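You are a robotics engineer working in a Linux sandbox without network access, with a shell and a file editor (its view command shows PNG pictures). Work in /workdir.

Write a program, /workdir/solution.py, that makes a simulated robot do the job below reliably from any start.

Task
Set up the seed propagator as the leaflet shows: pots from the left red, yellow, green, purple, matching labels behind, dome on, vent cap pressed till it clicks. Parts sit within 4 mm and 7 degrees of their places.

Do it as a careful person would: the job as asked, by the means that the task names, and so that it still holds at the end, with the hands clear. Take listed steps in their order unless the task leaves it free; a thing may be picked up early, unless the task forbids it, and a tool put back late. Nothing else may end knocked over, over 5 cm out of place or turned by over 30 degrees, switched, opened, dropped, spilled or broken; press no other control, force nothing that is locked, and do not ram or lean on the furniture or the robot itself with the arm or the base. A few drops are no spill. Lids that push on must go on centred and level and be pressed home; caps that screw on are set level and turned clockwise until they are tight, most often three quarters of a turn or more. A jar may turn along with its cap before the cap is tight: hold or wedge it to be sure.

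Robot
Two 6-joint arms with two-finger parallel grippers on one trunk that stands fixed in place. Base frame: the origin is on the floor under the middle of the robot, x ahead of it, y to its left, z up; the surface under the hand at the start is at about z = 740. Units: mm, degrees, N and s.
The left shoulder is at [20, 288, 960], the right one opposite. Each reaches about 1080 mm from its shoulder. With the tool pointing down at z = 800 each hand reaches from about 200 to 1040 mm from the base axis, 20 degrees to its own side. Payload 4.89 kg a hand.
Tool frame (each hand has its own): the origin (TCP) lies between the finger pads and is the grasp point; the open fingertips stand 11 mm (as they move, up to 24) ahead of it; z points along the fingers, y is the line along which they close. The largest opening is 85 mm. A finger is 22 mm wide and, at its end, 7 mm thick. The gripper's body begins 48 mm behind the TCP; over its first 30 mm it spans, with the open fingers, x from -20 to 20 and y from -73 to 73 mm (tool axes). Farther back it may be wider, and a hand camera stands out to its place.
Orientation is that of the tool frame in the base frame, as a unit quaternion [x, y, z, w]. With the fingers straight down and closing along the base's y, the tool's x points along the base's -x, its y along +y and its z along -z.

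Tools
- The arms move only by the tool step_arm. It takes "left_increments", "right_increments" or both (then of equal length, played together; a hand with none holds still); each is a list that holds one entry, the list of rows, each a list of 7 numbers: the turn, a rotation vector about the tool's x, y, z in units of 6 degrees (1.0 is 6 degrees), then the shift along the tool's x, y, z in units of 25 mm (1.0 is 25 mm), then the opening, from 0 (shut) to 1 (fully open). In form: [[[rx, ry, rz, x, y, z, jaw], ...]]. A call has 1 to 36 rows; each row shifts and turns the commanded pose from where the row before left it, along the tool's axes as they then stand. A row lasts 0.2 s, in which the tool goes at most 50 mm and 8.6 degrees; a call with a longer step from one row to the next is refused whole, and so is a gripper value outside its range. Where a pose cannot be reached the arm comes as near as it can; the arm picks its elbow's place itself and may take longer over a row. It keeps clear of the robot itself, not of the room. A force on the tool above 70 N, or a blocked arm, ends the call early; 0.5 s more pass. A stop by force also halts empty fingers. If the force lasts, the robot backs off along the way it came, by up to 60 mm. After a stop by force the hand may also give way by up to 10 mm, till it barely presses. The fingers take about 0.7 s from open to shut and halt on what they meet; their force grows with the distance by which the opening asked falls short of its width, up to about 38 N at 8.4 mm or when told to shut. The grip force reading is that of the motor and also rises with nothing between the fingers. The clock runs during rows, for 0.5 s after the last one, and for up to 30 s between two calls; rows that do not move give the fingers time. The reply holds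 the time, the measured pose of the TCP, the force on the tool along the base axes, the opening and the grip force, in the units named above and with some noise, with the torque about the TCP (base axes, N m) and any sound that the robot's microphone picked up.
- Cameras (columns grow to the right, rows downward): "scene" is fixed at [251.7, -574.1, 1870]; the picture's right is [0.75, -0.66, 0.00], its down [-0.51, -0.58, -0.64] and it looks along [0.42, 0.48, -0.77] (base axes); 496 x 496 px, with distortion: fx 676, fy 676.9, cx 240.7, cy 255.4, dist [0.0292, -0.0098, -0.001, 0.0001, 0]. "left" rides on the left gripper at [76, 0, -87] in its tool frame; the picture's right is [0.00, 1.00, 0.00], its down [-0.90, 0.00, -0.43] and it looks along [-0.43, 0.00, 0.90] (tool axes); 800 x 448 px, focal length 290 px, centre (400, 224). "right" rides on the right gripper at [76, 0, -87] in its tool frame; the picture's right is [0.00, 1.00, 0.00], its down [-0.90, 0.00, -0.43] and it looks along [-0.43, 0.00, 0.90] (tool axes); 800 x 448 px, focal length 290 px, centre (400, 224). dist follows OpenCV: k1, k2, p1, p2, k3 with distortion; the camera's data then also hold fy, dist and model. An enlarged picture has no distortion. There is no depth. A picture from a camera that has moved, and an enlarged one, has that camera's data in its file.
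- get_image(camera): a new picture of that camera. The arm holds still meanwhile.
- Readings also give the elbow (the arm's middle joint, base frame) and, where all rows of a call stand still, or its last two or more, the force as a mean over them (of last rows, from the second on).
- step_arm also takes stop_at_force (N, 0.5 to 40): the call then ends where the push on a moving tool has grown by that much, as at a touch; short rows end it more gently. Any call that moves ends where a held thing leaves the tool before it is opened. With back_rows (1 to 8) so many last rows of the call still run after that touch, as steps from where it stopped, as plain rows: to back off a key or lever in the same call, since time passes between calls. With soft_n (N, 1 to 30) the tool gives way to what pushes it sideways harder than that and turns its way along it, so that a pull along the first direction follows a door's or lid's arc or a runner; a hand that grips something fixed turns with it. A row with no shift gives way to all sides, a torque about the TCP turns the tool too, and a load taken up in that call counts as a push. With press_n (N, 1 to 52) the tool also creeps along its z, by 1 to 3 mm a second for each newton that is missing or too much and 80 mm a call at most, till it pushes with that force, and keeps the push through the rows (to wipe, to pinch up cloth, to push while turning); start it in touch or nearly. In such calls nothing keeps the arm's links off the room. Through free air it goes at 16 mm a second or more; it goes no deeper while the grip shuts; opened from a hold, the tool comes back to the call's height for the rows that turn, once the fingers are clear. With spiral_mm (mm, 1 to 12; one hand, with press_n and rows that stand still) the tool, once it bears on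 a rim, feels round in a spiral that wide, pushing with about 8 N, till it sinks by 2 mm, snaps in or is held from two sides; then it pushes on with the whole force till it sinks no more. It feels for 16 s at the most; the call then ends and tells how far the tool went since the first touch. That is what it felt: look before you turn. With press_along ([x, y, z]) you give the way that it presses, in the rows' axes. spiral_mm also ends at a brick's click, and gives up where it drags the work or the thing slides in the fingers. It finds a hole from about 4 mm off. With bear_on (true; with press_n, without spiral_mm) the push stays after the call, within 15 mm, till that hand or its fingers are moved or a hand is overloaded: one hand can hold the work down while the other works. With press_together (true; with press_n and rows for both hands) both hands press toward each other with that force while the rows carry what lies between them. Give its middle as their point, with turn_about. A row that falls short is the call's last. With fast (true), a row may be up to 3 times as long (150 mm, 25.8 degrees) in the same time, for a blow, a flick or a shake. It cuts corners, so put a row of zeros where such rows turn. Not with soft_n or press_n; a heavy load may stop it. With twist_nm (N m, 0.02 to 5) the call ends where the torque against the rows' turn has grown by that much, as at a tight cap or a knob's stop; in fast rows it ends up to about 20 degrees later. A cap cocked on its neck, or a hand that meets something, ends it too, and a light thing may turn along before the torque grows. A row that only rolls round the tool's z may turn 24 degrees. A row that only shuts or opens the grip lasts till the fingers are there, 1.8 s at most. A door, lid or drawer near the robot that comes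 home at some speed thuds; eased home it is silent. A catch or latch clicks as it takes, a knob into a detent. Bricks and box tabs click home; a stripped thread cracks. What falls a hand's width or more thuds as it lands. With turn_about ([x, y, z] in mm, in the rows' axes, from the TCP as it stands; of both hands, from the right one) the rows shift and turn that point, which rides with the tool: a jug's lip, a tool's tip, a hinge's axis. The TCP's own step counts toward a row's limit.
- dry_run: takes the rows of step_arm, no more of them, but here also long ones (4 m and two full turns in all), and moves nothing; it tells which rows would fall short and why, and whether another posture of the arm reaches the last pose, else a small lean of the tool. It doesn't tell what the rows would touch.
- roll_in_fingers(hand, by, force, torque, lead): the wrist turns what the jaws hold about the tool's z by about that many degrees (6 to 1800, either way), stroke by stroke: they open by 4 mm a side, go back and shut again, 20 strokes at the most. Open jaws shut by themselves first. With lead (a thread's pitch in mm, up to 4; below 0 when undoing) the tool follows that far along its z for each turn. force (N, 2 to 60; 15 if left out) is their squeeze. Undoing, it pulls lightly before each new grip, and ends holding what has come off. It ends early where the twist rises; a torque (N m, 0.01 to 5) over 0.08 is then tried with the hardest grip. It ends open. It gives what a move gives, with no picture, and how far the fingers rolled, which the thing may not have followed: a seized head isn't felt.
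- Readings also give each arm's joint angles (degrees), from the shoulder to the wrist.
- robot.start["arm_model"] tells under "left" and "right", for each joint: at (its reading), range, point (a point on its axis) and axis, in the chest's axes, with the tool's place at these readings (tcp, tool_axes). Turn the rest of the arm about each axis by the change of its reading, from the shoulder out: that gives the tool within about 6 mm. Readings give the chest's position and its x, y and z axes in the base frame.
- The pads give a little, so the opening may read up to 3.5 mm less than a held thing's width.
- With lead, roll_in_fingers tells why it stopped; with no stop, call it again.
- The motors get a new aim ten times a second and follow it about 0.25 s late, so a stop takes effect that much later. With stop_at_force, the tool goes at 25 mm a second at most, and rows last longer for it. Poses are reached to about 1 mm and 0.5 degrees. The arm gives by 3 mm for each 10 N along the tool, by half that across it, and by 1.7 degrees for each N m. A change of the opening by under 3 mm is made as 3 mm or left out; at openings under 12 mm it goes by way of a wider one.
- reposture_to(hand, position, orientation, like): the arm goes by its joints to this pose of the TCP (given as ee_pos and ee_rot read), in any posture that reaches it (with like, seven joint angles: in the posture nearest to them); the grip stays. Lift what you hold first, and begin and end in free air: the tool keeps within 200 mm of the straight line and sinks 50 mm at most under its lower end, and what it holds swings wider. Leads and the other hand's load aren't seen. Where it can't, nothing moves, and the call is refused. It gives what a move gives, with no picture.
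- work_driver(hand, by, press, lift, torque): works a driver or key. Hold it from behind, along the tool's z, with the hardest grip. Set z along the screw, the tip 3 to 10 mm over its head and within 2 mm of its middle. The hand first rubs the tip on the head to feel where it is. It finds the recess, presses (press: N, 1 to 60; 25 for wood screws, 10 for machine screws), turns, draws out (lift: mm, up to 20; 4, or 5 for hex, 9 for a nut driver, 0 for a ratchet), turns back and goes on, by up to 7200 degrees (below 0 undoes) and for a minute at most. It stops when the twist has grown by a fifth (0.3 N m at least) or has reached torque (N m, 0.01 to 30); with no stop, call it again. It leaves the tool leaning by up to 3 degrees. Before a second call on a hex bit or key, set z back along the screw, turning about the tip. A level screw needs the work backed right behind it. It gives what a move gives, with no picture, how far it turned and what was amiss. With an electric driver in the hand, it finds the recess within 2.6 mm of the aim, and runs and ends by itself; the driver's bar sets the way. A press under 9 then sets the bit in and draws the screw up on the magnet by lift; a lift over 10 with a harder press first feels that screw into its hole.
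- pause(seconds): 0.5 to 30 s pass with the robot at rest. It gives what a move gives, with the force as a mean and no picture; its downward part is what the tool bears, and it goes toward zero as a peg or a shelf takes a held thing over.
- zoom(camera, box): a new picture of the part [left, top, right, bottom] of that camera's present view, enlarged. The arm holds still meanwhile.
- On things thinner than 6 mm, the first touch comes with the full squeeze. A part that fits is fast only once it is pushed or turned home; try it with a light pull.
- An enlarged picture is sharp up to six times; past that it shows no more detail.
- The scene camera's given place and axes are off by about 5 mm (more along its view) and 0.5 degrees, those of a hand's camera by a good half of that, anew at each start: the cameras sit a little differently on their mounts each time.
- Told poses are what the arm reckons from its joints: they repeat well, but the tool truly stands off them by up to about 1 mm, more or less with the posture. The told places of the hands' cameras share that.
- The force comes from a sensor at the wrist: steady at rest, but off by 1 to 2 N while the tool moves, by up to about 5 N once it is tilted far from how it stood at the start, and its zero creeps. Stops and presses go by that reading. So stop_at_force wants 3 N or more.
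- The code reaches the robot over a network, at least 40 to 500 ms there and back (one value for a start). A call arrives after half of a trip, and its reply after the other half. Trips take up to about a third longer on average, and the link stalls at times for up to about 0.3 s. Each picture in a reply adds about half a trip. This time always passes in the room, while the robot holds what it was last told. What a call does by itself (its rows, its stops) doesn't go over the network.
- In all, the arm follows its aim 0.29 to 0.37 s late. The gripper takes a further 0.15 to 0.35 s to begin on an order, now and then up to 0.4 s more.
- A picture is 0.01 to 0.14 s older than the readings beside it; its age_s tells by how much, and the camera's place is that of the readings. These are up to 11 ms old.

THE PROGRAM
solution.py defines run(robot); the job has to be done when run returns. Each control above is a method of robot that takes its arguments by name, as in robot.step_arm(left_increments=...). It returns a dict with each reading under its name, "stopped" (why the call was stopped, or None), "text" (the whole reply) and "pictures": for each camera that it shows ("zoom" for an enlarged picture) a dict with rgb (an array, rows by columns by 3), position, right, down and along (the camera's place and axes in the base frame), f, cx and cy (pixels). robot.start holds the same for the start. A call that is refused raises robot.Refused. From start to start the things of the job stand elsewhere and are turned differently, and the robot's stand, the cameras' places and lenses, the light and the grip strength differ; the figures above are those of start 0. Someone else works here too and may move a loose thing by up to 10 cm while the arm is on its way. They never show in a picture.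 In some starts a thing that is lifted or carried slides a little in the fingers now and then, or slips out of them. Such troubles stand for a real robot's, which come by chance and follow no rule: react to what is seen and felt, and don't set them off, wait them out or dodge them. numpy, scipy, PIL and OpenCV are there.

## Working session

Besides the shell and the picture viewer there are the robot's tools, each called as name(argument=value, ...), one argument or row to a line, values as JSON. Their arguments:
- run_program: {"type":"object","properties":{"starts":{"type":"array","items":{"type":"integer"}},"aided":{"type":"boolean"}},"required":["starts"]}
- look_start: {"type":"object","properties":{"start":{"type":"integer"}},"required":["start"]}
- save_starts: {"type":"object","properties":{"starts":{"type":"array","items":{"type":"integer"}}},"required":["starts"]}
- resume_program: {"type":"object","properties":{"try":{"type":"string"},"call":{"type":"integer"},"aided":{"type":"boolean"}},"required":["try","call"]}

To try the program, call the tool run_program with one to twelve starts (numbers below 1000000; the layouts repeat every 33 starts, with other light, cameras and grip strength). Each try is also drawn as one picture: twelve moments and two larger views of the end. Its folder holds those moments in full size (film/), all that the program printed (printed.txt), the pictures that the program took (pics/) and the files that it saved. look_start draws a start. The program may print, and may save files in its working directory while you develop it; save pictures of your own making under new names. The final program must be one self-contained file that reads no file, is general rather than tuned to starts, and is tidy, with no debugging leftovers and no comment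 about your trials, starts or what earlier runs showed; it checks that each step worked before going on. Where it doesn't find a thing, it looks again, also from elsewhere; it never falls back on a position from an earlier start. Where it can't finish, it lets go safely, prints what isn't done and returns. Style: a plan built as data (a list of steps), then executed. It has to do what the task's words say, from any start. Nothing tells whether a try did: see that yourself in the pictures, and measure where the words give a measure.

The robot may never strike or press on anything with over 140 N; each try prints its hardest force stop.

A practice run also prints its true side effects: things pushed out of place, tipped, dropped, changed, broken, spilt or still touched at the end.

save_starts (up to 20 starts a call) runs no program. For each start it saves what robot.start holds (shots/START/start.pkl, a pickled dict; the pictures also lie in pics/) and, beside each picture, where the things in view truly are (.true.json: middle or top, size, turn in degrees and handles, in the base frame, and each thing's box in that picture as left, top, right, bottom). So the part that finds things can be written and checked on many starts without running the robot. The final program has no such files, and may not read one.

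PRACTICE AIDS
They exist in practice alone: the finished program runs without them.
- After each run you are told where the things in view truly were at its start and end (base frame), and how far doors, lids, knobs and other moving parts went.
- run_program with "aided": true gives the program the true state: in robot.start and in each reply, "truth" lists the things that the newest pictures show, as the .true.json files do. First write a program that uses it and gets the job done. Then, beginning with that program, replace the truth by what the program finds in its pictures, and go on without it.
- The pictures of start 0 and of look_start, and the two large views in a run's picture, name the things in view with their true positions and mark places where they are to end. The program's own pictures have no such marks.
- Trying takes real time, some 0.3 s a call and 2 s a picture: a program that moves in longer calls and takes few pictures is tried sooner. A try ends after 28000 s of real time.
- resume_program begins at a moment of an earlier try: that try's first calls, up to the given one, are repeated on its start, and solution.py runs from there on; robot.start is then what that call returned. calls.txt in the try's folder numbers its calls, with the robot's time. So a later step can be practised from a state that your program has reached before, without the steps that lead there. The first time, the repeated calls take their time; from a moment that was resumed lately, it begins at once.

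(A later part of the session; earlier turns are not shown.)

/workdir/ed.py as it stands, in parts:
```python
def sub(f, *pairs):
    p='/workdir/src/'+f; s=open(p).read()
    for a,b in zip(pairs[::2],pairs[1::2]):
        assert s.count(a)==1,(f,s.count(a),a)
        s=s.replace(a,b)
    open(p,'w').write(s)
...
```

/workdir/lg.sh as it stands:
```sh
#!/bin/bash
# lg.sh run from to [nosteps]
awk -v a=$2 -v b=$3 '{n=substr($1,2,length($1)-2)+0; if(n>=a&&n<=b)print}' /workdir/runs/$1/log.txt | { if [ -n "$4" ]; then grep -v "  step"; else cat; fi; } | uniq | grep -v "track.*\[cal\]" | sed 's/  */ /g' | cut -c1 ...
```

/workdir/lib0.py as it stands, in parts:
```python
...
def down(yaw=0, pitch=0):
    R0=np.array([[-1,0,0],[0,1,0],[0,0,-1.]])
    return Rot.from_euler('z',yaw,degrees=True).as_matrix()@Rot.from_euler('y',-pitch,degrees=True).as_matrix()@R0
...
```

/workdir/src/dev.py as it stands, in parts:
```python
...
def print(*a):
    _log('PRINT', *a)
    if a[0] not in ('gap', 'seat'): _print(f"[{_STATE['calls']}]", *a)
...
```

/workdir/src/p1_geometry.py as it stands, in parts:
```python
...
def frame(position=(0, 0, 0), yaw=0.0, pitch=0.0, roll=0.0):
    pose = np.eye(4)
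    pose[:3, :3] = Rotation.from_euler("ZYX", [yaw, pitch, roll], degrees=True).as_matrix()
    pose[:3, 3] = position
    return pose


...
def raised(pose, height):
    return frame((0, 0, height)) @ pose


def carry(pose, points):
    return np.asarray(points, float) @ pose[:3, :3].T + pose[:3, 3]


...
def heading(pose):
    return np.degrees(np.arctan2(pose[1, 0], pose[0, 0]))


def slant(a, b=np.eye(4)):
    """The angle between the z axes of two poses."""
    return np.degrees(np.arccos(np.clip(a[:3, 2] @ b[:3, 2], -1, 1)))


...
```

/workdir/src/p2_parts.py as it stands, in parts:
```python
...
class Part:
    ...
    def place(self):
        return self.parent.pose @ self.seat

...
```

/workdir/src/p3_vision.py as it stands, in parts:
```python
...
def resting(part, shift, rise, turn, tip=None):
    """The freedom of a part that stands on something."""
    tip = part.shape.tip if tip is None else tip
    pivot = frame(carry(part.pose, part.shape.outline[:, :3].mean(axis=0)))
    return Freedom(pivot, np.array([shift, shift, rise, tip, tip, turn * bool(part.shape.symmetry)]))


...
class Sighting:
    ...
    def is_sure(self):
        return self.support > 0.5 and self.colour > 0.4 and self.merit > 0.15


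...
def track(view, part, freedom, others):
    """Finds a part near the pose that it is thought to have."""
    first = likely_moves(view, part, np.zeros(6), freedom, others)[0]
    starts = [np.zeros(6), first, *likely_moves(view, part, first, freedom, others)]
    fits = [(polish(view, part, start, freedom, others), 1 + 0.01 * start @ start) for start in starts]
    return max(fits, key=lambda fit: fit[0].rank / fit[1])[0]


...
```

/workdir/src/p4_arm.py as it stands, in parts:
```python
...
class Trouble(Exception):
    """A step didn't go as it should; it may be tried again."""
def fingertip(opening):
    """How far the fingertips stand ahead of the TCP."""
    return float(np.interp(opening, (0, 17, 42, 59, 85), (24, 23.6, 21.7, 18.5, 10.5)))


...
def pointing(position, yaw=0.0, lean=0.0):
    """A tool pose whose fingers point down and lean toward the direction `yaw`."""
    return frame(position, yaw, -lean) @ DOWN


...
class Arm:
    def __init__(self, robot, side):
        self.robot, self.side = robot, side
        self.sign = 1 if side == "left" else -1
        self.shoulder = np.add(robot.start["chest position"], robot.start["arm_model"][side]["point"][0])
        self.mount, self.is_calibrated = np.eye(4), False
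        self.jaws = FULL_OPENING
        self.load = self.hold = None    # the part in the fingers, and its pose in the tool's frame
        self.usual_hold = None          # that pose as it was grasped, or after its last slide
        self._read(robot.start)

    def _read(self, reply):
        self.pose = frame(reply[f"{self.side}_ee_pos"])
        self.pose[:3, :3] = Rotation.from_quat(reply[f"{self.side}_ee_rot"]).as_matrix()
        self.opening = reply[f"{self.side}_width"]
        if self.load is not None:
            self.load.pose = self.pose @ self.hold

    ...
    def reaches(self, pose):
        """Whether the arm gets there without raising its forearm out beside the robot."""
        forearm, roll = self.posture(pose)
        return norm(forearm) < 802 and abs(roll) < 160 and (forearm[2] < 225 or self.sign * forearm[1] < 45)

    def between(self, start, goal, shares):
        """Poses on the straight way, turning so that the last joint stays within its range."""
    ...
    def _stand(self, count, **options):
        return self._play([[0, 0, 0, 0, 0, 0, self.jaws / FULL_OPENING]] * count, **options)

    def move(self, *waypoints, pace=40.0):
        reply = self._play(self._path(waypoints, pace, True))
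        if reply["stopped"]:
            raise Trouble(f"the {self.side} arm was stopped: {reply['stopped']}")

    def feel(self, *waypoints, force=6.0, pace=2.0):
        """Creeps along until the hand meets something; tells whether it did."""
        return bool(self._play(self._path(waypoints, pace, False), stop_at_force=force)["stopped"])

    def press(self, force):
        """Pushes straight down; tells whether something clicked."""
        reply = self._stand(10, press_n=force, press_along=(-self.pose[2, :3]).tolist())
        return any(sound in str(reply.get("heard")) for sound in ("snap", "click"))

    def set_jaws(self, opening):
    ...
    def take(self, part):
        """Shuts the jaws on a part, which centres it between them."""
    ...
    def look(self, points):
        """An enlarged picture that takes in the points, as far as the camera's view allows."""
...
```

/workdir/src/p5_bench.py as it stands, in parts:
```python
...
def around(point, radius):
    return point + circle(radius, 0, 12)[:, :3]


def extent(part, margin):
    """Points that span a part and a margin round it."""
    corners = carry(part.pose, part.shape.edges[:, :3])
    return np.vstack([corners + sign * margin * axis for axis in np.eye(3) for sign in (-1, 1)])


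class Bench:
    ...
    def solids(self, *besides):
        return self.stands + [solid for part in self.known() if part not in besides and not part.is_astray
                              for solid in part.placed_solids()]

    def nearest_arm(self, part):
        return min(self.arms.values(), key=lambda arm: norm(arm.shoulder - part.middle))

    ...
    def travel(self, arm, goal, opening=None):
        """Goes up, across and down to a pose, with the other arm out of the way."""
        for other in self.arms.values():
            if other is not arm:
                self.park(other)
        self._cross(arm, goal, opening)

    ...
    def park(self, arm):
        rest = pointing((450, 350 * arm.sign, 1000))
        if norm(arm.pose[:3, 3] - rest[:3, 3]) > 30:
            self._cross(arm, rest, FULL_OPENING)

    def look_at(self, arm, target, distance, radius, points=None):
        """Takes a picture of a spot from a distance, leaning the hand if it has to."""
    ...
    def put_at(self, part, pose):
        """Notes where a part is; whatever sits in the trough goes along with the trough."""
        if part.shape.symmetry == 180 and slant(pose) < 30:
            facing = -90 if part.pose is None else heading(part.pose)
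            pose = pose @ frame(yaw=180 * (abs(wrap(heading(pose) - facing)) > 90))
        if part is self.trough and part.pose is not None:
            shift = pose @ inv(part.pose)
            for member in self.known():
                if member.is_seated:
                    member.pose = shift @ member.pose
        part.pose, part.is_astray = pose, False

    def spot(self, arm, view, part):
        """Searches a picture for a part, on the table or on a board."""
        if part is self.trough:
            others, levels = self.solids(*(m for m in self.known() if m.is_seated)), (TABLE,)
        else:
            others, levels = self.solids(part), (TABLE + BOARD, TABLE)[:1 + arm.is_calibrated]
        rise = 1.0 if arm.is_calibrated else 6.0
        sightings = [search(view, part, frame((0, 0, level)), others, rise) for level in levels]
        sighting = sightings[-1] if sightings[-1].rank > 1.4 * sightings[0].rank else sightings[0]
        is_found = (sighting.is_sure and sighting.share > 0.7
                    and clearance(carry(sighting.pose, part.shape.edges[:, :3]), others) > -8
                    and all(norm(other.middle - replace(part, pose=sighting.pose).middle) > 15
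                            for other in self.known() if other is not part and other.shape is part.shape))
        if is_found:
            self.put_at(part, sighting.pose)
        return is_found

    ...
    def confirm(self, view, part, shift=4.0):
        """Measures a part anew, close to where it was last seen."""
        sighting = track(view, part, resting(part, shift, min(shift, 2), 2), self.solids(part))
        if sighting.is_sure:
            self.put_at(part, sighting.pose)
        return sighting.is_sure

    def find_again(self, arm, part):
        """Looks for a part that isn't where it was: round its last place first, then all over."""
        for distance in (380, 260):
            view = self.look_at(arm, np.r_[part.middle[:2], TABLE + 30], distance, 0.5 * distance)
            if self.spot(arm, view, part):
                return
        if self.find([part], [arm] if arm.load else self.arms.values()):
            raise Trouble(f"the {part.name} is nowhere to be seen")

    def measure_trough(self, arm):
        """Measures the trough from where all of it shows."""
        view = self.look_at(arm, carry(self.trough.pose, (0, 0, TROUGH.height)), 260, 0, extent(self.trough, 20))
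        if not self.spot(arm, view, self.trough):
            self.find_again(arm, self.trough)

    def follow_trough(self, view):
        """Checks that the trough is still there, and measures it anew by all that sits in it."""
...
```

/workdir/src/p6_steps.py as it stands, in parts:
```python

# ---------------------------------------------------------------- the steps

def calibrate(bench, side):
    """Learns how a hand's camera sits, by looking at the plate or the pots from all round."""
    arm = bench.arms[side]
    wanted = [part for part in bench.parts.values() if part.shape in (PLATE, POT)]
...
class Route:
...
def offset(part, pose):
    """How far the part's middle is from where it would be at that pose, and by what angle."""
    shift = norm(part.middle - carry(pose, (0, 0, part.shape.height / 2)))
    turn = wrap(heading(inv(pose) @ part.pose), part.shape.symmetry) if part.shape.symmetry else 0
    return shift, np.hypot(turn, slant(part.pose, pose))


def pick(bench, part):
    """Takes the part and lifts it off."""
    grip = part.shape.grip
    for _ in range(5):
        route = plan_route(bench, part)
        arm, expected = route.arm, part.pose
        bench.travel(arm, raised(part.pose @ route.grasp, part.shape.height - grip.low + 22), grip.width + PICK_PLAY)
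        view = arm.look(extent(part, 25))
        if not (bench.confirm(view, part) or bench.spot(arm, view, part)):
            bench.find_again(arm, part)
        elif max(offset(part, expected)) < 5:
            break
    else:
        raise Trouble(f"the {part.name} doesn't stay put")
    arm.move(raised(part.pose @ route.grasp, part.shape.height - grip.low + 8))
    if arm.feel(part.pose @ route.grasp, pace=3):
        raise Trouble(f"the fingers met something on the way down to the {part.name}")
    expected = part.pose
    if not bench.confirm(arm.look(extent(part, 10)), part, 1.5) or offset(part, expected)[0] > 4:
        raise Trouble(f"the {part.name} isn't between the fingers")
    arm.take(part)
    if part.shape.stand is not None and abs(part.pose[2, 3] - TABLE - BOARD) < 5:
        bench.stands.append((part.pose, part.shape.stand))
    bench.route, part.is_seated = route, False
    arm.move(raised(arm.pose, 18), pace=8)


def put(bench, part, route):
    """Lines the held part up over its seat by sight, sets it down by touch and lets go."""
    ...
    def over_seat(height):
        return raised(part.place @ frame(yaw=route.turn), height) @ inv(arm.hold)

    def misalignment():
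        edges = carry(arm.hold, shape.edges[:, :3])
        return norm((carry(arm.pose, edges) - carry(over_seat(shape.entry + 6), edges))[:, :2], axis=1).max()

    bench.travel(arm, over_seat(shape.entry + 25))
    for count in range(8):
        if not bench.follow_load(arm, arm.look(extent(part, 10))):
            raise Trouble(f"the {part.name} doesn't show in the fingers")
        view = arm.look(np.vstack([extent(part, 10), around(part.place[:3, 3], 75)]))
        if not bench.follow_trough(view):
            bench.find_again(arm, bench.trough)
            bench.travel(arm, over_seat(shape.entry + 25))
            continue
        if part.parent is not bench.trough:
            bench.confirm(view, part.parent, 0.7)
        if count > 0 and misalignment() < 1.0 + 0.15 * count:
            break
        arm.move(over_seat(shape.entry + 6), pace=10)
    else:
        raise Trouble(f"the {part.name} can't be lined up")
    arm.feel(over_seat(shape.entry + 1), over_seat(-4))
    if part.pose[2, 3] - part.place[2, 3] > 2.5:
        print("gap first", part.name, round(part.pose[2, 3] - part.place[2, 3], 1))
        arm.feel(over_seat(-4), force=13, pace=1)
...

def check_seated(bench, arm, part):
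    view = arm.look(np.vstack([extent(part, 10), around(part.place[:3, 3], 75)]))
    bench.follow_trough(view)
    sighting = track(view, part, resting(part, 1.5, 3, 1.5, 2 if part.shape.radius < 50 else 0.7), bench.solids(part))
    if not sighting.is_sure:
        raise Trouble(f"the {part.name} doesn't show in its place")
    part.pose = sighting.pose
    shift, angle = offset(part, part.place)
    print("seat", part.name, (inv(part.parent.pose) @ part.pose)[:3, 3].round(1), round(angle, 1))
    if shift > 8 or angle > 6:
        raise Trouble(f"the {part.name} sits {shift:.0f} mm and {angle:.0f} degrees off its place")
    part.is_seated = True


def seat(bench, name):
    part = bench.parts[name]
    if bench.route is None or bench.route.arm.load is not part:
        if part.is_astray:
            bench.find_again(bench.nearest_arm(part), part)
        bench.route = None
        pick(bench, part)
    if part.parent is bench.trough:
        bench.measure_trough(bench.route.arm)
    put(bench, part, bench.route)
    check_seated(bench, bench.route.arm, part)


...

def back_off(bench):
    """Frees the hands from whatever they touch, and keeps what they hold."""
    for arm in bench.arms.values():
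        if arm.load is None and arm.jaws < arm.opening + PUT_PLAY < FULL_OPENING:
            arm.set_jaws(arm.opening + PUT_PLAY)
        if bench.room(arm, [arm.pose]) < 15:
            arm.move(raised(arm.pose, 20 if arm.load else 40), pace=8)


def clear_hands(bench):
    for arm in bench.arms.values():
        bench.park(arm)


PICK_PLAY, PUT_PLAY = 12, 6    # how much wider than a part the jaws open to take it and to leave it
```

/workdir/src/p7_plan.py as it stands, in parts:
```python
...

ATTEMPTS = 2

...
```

```bash
cd /workdir && grep -h "PRINT seat" runs/015_start{0,2,14,23,16}/log.txt runs/014*/log.txt | sed 's/  */ /g' | awk '{printf "%s | ", $0; if (NR%4==0) print ""}' | sed 's/PRINT seat //g' | cut -c1-220; echo; tail -22 runs/015_start0/log.txt | cut -c1-250
```

```text
[63] plate [ 0.2 -0.1 37.8] 0.1 | [81] red pot [-111.6 -10. -29. ] 0.1 | [99] yellow pot [-45.5 -9.8 -28.7] 0.1 | [118] green pot [ 44.9 -9.4 -29.1] 0.1 | 
[139] purple pot [110.8 -10. -29. ] 0.1 | [158] red label [-110.6 31.5 0.8] 0.9 | [177] yellow label [-45. 30.6 1.3] 1.0 | [195] green label [44.7 31.3 0.9] 0.6 | 
[213] purple label [111.4 31.5 0.8] 0.7 | [235] dome [-0.1 -0. 3.9] 0.3 | [254] cap [ 0.2 -0.1 86.7] 0.8 | [262] cap [ 0.1 0.1 85.4] 1.0 | 
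[68] plate [-0.2 0. 38. ] 0.0 | [86] red pot [-111.5 -9.8 -29.1] 0.4 | [105] yellow pot [-44.7 -9.7 -28.9] 0.1 | [124] green pot [ 45.5 -9.3 -29.1] 0.2 | 
[143] purple pot [111.5 -9.6 -29. ] 0.2 | [161] red label [-110.8 31.1 0.6] 0.5 | [179] yellow label [-44.9 31.1 1.1] 0.8 | [197] green label [45. 31.3 0.8] 0.6 | 
[215] purple label [111. 31.4 0.6] 1.0 | [233] dome [ 0.7 -1.5 4.9] 0.9 | [251] cap [-0.1 -0.7 86.6] 1.1 | [258] cap [-0.1 0.2 84.9] 0.7 | 
[61] plate [-0. 0.4 37.9] 0.1 | [83] red pot [-111.3 -9.4 -29.2] 0.1 | [102] yellow pot [-44.6 -9.8 -28.7] 0.1 | [121] green pot [ 44.6 -9.6 -28.9] 0.2 | 
[140] purple pot [110.9 -9.1 -29.3] 0.3 | [162] red label [-111. 30.8 0.8] 1.1 | [184] yellow label [-44.8 31.1 1.1] 1.6 | [204] green label [45.4 31. 1.1] 1.0 | 
[222] purple label [110.9 31.8 0.3] 0.4 | [241] dome [ 0.6 -1. 4.4] 0.9 | [260] cap [ 0.1 0.2 86.5] 1.2 | [268] cap [ 0.1 -0.1 84.9] 1.0 | 
[71] plate [ 0.6 -0.7 38. ] 0.0 | [90] red pot [-111.4 -9.1 -29.1] 0.1 | [109] yellow pot [-44.8 -10. -28.9] 0.1 | [128] green pot [ 45. -9.7 -28.8] 0.1 | 
[160] purple pot [110.8 -9.6 -28.8] 0.2 | [179] red label [-110.9 30.8 1.1] 0.5 | [198] yellow label [-45. 31.3 0.9] 0.2 | [219] green label [44.9 31. 0.7] 0.6 | 
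[237] purple label [110.9 31.1 0.7] 0.8 | [259] dome [-0.3 -0.5 3.9] 0.2 | [280] cap [-0.3 0. 86.8] 0.8 | [288] cap [ 0.3 -0.2 86.4] 1.0 | 
[67] plate [ 0.2 -0.1 38.2] 0.3 | [85] red pot [-111. -9.3 -29.4] 0.3 | [104] yellow pot [-44.8 -10. -28.9] 0.1 | [123] green pot [ 44.7 -9.5 -29. ] 0.2 | 
[142] purple pot [111.4 -10.5 -29. ] 0.2 | [160] red label [-111.4 31.3 1. ] 0.5 | [178] yellow label [-44.7 30.6 1.3] 0.6 | [199] green label [44.5 31.4 0.8] 1.2 | 
[218] purple label [111.3 31.1 0.9] 0.8 | [243] dome [-0.3 1.6 3.9] 0.4 | [53] plate [ 0.1 0.3 37.9] 0.1 | [72] red pot [-111.5 -9.3 -29.1] 0.1 | 
[91] yellow pot [-44.5 -9.5 -28.8] 0.1 | [110] green pot [ 44.4 -9.1 -29.2] 0.1 | [129] purple pot [111.2 -9.5 -29.2] 0.3 | [148] red label [-111.2 31.4 0.8] 0.8 | 
[167] yellow label [-44.9 31.3 1.3] 0.9 | [188] green label [44.6 31.6 0.3] 0.7 | [206] purple label [110.8 31.5 0.5] 0.2 | [234] dome [0.8 0.3 4. ] 0.4 | 
[253] cap [ 0.2 -0. 86.6] 1.6 | [263] cap [ 0.2 0.3 85.3] 1.5 | [62] plate [ 0.4 -0. 38.2] 0.3 | [81] red pot [-110.8 -10. -29.1] 0.2 | 
[100] yellow pot [-44.5 -10. -28.8] 0.1 | [119] green pot [ 45.4 -9.6 -28.8] 0.2 | [141] purple pot [111.2 -9.9 -28.9] 0.2 | [159] red label [-111. 31.5 0.6] 1.2 | 
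[178] yellow label [-45. 31. 1.3] 0.6 | [196] green label [45.4 31.2 1. ] 0.3 | [231] purple label [110.9 28.6 3.1] 4.6 | [256] dome [ 1. -0.6 4.5] 0.9 | 
[275] cap [-0.3 0.5 86.6] 1.2 | [285] cap [-0.2 -0.1 85.3] 1.1 | 

[249] track cap OK h0.78 s1.00 c0.73 m0.75 [886.2  81.7 881.1] 12.8 t0.8 ERR [ 0.3  0.7 -0.9] 0.0 tilt 0.8/1
[249] track cap OK h0.78 s0.98 c0.73 m0.75 [886.3  81.8 881.1] 12.8 t0.8 ERR [ 0.3  0.7 -0.9] 0.0 tilt 0.8/1
[250] track propagator OK h0.39 s0.82 c1.00 m0.54 [886.9  82.7 739.9] -87.4 t0.3 ERR [ 1.1  0.6 -0.1] -0.4 tilt 0.3/0
[250] track dome OK h0.31 s0.86 c1.00 m0.56 [884.9  82.8 781.9] -87.1 t1.2 ERR [-1.2  0.5  0.3] -0.1 tilt 1.2/0
[251]   step right 10 {'stop_at_force': 6.0} [881.6, 79.2, 895.3] F [-1.1, 1.8, 1.4] w 37.1 t 558.0 stopped in row 10 (right hand): TOUCH 
[251] PRINT gap cap 0.4
[252]   step right 1  [881.5, 79.2, 895.3] F [-0.5, 2.2, 0.0] w 44.5 t 559.6  
[253]   step right 7  [881.3, 79.2, 933.8] F [-1.8, 2.0, -0.2] w 44.5 t 562.0  
[254] track propagator OK h0.44 s0.77 c1.00 m0.55 [886.8  82.8 739.7] -87.4 t0.3 ERR [ 0.9  0.7 -0.3] -0.4 tilt 0.3/0
[254] track cap OK h1.00 s0.82 c1.00 m0.70 [886.4  82.  868.3] 12.8 t0.7 ERR [ 0.5  0.1 -0.7] 0.0 tilt 0.7/0
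[254] PRINT seat cap [ 0.2 -0.1 86.7] 0.8
[255]   step right 17  [451.3, -351.5, 999.7] F [-0.3, 0.7, 0.3] w 84.8 t 568.1  
[256]   step left 15  [886.3, 81.6, 936.9] F [-0.6, -0.1, 0.0] w 0.0 t 572.3  
[257] track cap OK h0.69 s0.97 c0.99 m0.78 [886.8  81.1 868.4] 12.8 t0.7 ERR [ 0.9 -0.9 -0.6] 0.0 tilt 0.7/0
[258]   step left 1  [885.3, 82.4, 917.4] F [-0.3, -0.3, 0.3] w 0.0 t 574.3  
[259]   step left 13 {'stop_at_force': 4} [886.0, 82.0, 910.0] F [-0.1, -0.1, 1.3] w 0.0 t 577.7 stopped in row 13 (left hand): TOUCH 
[260]   step left 10 {'press_n': 20, 'press_along': [0.05526927402224165, 0.0013494939397725846, 0.9984705735349242]} [886.0, 82.3, 908.4] F [-1.4, 0.8, 20.9] w 0.0 t 580.7  ['heard: snap']
[261]   step left 8  [886.3, 82.2, 941.6] F [0.1, 0.0, -0.2] w 0.0 t 583.4  
[262] track propagator OK h0.44 s0.68 c1.00 m0.49 [887.6  82.1 739.8] -87.4 t0.3 ERR [ 1.7  0.1 -0.2] -0.4 tilt 0.3/0
[262] track cap OK h0.79 s0.89 c0.99 m0.79 [887.3  81.6 867.2] 12.8 t0.3 ERR [ 1.3 -0.4 -0.8] 0.0 tilt 0.3/0
[262] PRINT seat cap [ 0.1  0.1 85.4] 1.0
[263]   step left 15  [449.9, 350.2, 999.2] F [-0.1, -0.1, 0.1] w 85.1 t 589.0  
```

```bash
cd /workdir && grep -l "110.9 *28.6" runs/01*/log.txt; ./lg.sh 014_start32 205 233 | grep -v "track plate\|track prop"
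```

```text
runs/014_start32/log.txt
[205] step right 8 [832.0, 27.7, 862.1] F [0.7, -0.8, -1.1] w 38.0 t 467.0 
[206] track purple label OK h0.83 s0.77 c1.00 m0.66 [832.7 26.9 819.7] -89.8 t0.6 ERR [ 0.8 -0.9 -0.8] 0.2 tilt 0.6/1
[206] track purple label OK h0.83 s0.79 c1.00 m0.65 [832.8 26.9 819.5] -90.2 t0.9 ERR [ 1. -0.9 -1. ] -0.2 tilt 0.9/1
[208] step right 6 [833.0, 28.2, 841.8] F [0.3, -0.5, -0.7] w 38.0 t 471.3 
[209] track purple label OK h0.83 s0.87 c1.00 m0.68 [833.9 27.4 799.3] -90.4 t0.4 ERR [-0.2 -0.5 -0.2] 0.6 tilt 0.4/1
[209] track purple label OK h0.82 s0.96 c1.00 m0.69 [833.8 27.3 799.5] -90.9 t0.9 ERR [-0.3 -0.4 -0. ] 0.1 tilt 0.9/1
[211] step right 1 [834.1, 28.1, 840.8] F [0.4, -0.6, -0.5] w 38.0 t 474.7 
[212] track purple label OK h0.81 s0.83 c1.00 m0.67 [835.2 28. 798.4] -89.8 t0.4 ERR [ 0.2 -0.1 -0.1] 0.2 tilt 0.4/1
[212] track purple label OK h0.80 s0.88 c1.00 m0.67 [835.4 27.9 798.2] -90.5 t0.0 ERR [ 0.4 -0.1 -0.3] -0.5 tilt 0.0/1
[214] step right 1 [832.5, 28.2, 842.0] F [0.6, -0.7, -1.0] w 38.0 t 478.1 
[215] track purple label OK h0.83 s0.94 c1.00 m0.69 [833.5 28. 799.6] -89.8 t0.4 ERR [ 0.5 -0.2 0.1] 0.2 tilt 0.4/1
[215] track purple label OK h0.83 s0.92 c1.00 m0.70 [833.6 27.9 799.4] -90.0 t0.1 ERR [ 0.6 -0.1 -0.1] -0.0 tilt 0.1/1
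[217] step right 1 [834.2, 28.0, 840.8] F [0.1, -0.5, -0.9] w 38.0 t 481.4 
[218] track purple label OK h0.83 s0.85 c1.00 m0.64 [835.2 27.8 798.3] -89.8 t0.4 ERR [ 0.2 -0.3 -0.2] 0.2 tilt 0.4/1
[218] track purple label OK h0.83 s0.85 c1.00 m0.64 [835.3 27.8 798.1] -90.1 t0.1 ERR [ 0.3 -0.3 -0.4] -0.1 tilt 0.1/1
[220] step right 13 {'stop_at_force': 6.0} [833.7, 28.3, 834.5] F [-0.5, -0.6, -0.2] w 38.0 t 485.8 stopped in row 7 (right hand): TOUCH 
[220] PRINT gap purple label 14.1
[220] PRINT Trying to stick the purple label in: the purple label stuck 14 mm above its seat.
[221] step right 6 [833.9, 27.9, 854.7] F [0.3, -0.5, -1.2] w 38.0 t 488.1 
[222] step right 1 [833.8, 28.3, 860.9] F [0.3, -0.3, -1.3] w 38.0 t 489.3 
[223] track purple label OK h0.83 s0.73 c1.00 m0.65 [834.9 27.9 818.5] -89.8 t0.4 ERR [ 0.8 -1.2 -0. ] 0.2 tilt 0.4/1
[223] track purple label OK h0.83 s0.77 c1.00 m0.64 [835. 27.8 818.4] -90.2 t0.1 ERR [ 0.9 -1.2 -0.1] -0.2 tilt 0.1/1
[225] step right 5 [833.6, 27.7, 840.7] F [0.1, -0.5, -0.4] w 38.0 t 493.5 
[226] track purple label OK h0.83 s0.87 c1.00 m0.68 [834.6 27.5 798.4] -89.8 t0.4 ERR [ 0.6 -0.7 -1.1] 0.2 tilt 0.4/1
[226] track purple label OK h0.83 s0.90 c1.00 m0.69 [834.6 27.4 798.3] -90.0 t0.2 ERR [ 0.6 -0.6 -1.2] -0.0 tilt 0.2/1
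[228] step right 13 {'stop_at_force': 6.0} [833.1, 27.8, 821.1] F [0.2, -0.8, 0.4] w 38.0 t 499.4 stopped in row 13 (right hand): TOUCH 
[228] PRINT gap purple label 0.9
[229] step right 1 [833.0, 27.8, 821.1] F [0.2, -0.3, -0.9] w 44.1 t 501.3 
[230] step right 8 [833.1, 28.1, 867.5] F [0.1, -0.5, -1.5] w 44.1 t 504.0 
[231] track purple label OK h1.00 s0.88 c1.00 m0.75 [832.4 27.8 780.2] -89.8 t4.5 ERR [ 0.1 -0.3 1.7] 0.2 tilt 4.5/0
[231] PRINT seat purple label [110.9 28.6 3.1] 4.6
[231] route dome left lean 1 yaw 90 turn 180
[232] step right 16 [451.0, -350.2, 1001.4] F [0.8, -0.1, -0.8] w 85.1 t 509.6 
[233] step left 16 [815.8, 503.4, 888.2] F [-0.1, 0.4, -0.2] w 50.0 t 514.0 
```

```bash
cd /workdir && cat > /tmp/e1.py <<'EOF'
import sys; sys.path.insert(0,'/workdir')
from ed import *
sub('p1_geometry.py',
'''def slant(a, b=np.eye(4)):''',
'''def levelled(pose, height):
    return frame((*pose[:2, 3], height), heading(pose))


def slant(a, b=np.eye(4)):''')
sub('p3_vision.py',
'''        return self.support > 0.5 and self.colour > 0.4 and self.merit > 0.15
''',
'''        """Good enough for a part that is seen where it is expected."""
        return self.support > 0.5 and self.colour > 0.4 and self.merit > 0.15

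    @property
    def is_plain(self):
        """Good enough for a part that might be anywhere."""
        return self.share > 0.7 and self.support > 0.58 and self.support * self.colour * self.merit > 0.28
''')
sub('p4_arm.py',
'''        self.usual_hold = None          # that pose as it was grasped, or after its last slide
''',
'''        self.usual_hold = None          # that pose as it was grasped, or after its last slide
        self.heard_click = False
''',
'''        self.opening = reply[f"{self.side}_width"]
''',
'''        self.opening = reply[f"{self.side}_width"]
        self.heard_click |= any(sound in str(reply.get("heard")) for sound in ("snap", "click"))
''',
'''        """Pushes straight down; tells whether something clicked."""
        reply = self._stand(10, press_n=force, press_along=(-self.pose[2, :3]).tolist())
        return any(sound in str(reply.get("heard")) for sound in ("snap", "click"))
''',
'''        """Pushes straight down."""
        self._stand(10, press_n=force, press_along=(-self.pose[2, :3]).tolist())
''')
sub('p5_bench.py',
'''        if part is self.trough and part.pose is not None:
            shift = pose @ inv(part.pose)
''',
'''        if part is self.trough and part.pose is not None:
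            pose = levelled(pose, pose[2, 3])
            shift = pose @ inv(part.pose)
''',
'''        is_found = (sighting.is_sure and sighting.share > 0.7
''','''        is_found = (sighting.is_plain
''',
'''    def find_again(self, arm, part):''',
'''    def confirm_seated(self, view, part):
        """Measures where a part lies within the play of its seat."""
        part.pose = levelled(part.pose, part.place[2, 3])
        sighting = track(view, part, resting(part, 0.7, 0.7, 0.5, 0.1), self.solids(part))
        if sighting.is_sure:
            part.pose = sighting.pose

    def find_again(self, arm, part):''',
'''        if not self.spot(arm, view, self.trough):
''','''        sighting = track(view, self.trough, resting(self.trough, 3, 2, 1), self.solids(self.trough))
        if sighting.is_sure and sighting.support > 0.75:
            self.put_at(self.trough, sighting.pose)
        elif not self.spot(arm, view, self.trough):
''')
sub('p6_steps.py',
'''# ---------------------------------------------------------------- the steps
''','''# ---------------------------------------------------------------- the steps

PICK_PLAY, PUT_PLAY = 12, 6    # how much wider than a part the jaws open to take it and to leave it

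''',
'''

PICK_PLAY, PUT_PLAY = 12, 6    # how much wider than a part the jaws open to take it and to leave it


''' if False else '''        bench.park(arm)


PICK_PLAY, PUT_PLAY = 12, 6    # how much wider than a part the jaws open to take it and to leave it
''','''        bench.park(arm)
''',
'''            bench.confirm(view, part.parent, 0.7)
''','''            bench.confirm_seated(view, part.parent)
''',
'''    arm.take(part)
''','''    arm.take(part)
    for hand in bench.arms.values():
        hand.heard_click = False
''')
between('p6_steps.py','def check_seated','def seat(','''def check_seated(bench, view, part):
    """Makes sure that a part sits in its place."""
    part.is_seated = False
    tip = np.degrees(1 / part.shape.radius)
    home = replace(part, pose=levelled(part.pose, part.place[2, 3]))
    snug, loose = (track(view, home, resting(home, *spreads), bench.solids(part))
                   for spreads in ((1, 0.7, tip, tip / 4), (2.5, 3, 2 * tip, 2 * tip)))
    sighting = loose if loose.rank > 1.15 * snug.rank else snug
    if not sighting.is_sure:
        part.is_astray = True
        raise Trouble(f"the {part.name} doesn't show in its place")
    part.pose = sighting.pose
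    shift, angle = offset(part, part.place)
    print("seat", part.name, (inv(part.parent.pose) @ part.pose)[:3, 3].round(1), round(angle, 1), sighting is loose)
    if shift > 3.2 or angle > 5.5:
        raise Trouble(f"the {part.name} sits {shift:.0f} mm and {angle:.0f} degrees off its place")
    part.pose, part.is_seated = levelled(part.pose, part.place[2, 3]), True


def look_at_seat(bench, arm, part):
    """A picture of a part and what is round its seat, by which the trough is measured anew."""
    view = arm.look(np.vstack([extent(part, 10), around(part.place[:3, 3], 75)]))
    if not bench.follow_trough(view):
        return None
    if part.parent is not bench.trough:
        bench.confirm_seated(view, part.parent)
    return view


''')
sub('p6_steps.py',
'''        view = arm.look(np.vstack([extent(part, 10), around(part.place[:3, 3], 75)]))
        if not bench.follow_trough(view):
            bench.find_again(arm, bench.trough)
            bench.travel(arm, over_seat(shape.entry + 25))
            continue
        if part.parent is not bench.trough:
            bench.confirm_seated(view, part.parent)
''','''        if look_at_seat(bench, arm, part) is None:
            bench.find_again(arm, bench.trough)
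            bench.travel(arm, over_seat(shape.entry + 25))
            continue
''')
between('p6_steps.py','def seat(','def back_off','''def inspect(bench, arm, part):
    view = look_at_seat(bench, arm, part)
    if view is None:
        bench.find_again(arm, bench.trough)
        view = bench.look_at(arm, part.middle, 220, 0, extent(part, 30))
    check_seated(bench, view, part)


def seat(bench, name):
    part = bench.parts[name]
    if bench.route is None or bench.route.arm.load is not part:
        if part.is_astray:
            bench.find_again(bench.nearest_arm(part), part)
        bench.route = None
        pick(bench, part)
    if part.parent is bench.trough:
        bench.measure_trough(bench.route.arm)
    put(bench, part, bench.route)
    inspect(bench, bench.route.arm, part)


def press_home(bench, name):
    """Presses on the middle of a part with shut fingers until it clicks."""
    part = bench.parts[name]

    def has_clicked():
        return any(arm.heard_click for arm in bench.arms.values())

    def over_top(arm, lean, height):
        top = carry(part.pose, (0, 0, part.shape.height + height))
        yaw = np.degrees(np.arctan2(*(top - arm.shoulder)[1::-1]))
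        return pointing(top, yaw, lean) @ frame((0, 0, -fingertip(0)))

    if not (part.is_seated or has_clicked()):
        seat(bench, name)
    arm, lean = next((arm, lean) for lean in range(0, 41, 3) for arm in bench.arms.values()
                     if arm.reaches(over_top(arm, lean, 30)))
    bench.travel(arm, over_top(arm, lean, 30), 0.0)
    inspect(bench, arm, part)
    arm.move(over_top(arm, lean, 8))
    arm.feel(over_top(arm, lean, -3), force=4, pace=1)
    for force in (20, 32, 45):
        arm.press(force)
        if has_clicked():
            break
    arm.move(raised(arm.pose, 45), pace=10)
    if not has_clicked():
        part.is_seated = False
        raise Trouble(f"the {part.name} didn't click")
    inspect(bench, arm, part)


''')
sub('p7_plan.py','ATTEMPTS = 2','ATTEMPTS = 3')
EOF
python3 /tmp/e1.py && ./build.sh && tail -5 src/p6_steps.py
```

```text
1416 solution.py

def clear_hands(bench):
    for arm in bench.arms.values():
        bench.park(arm)
```

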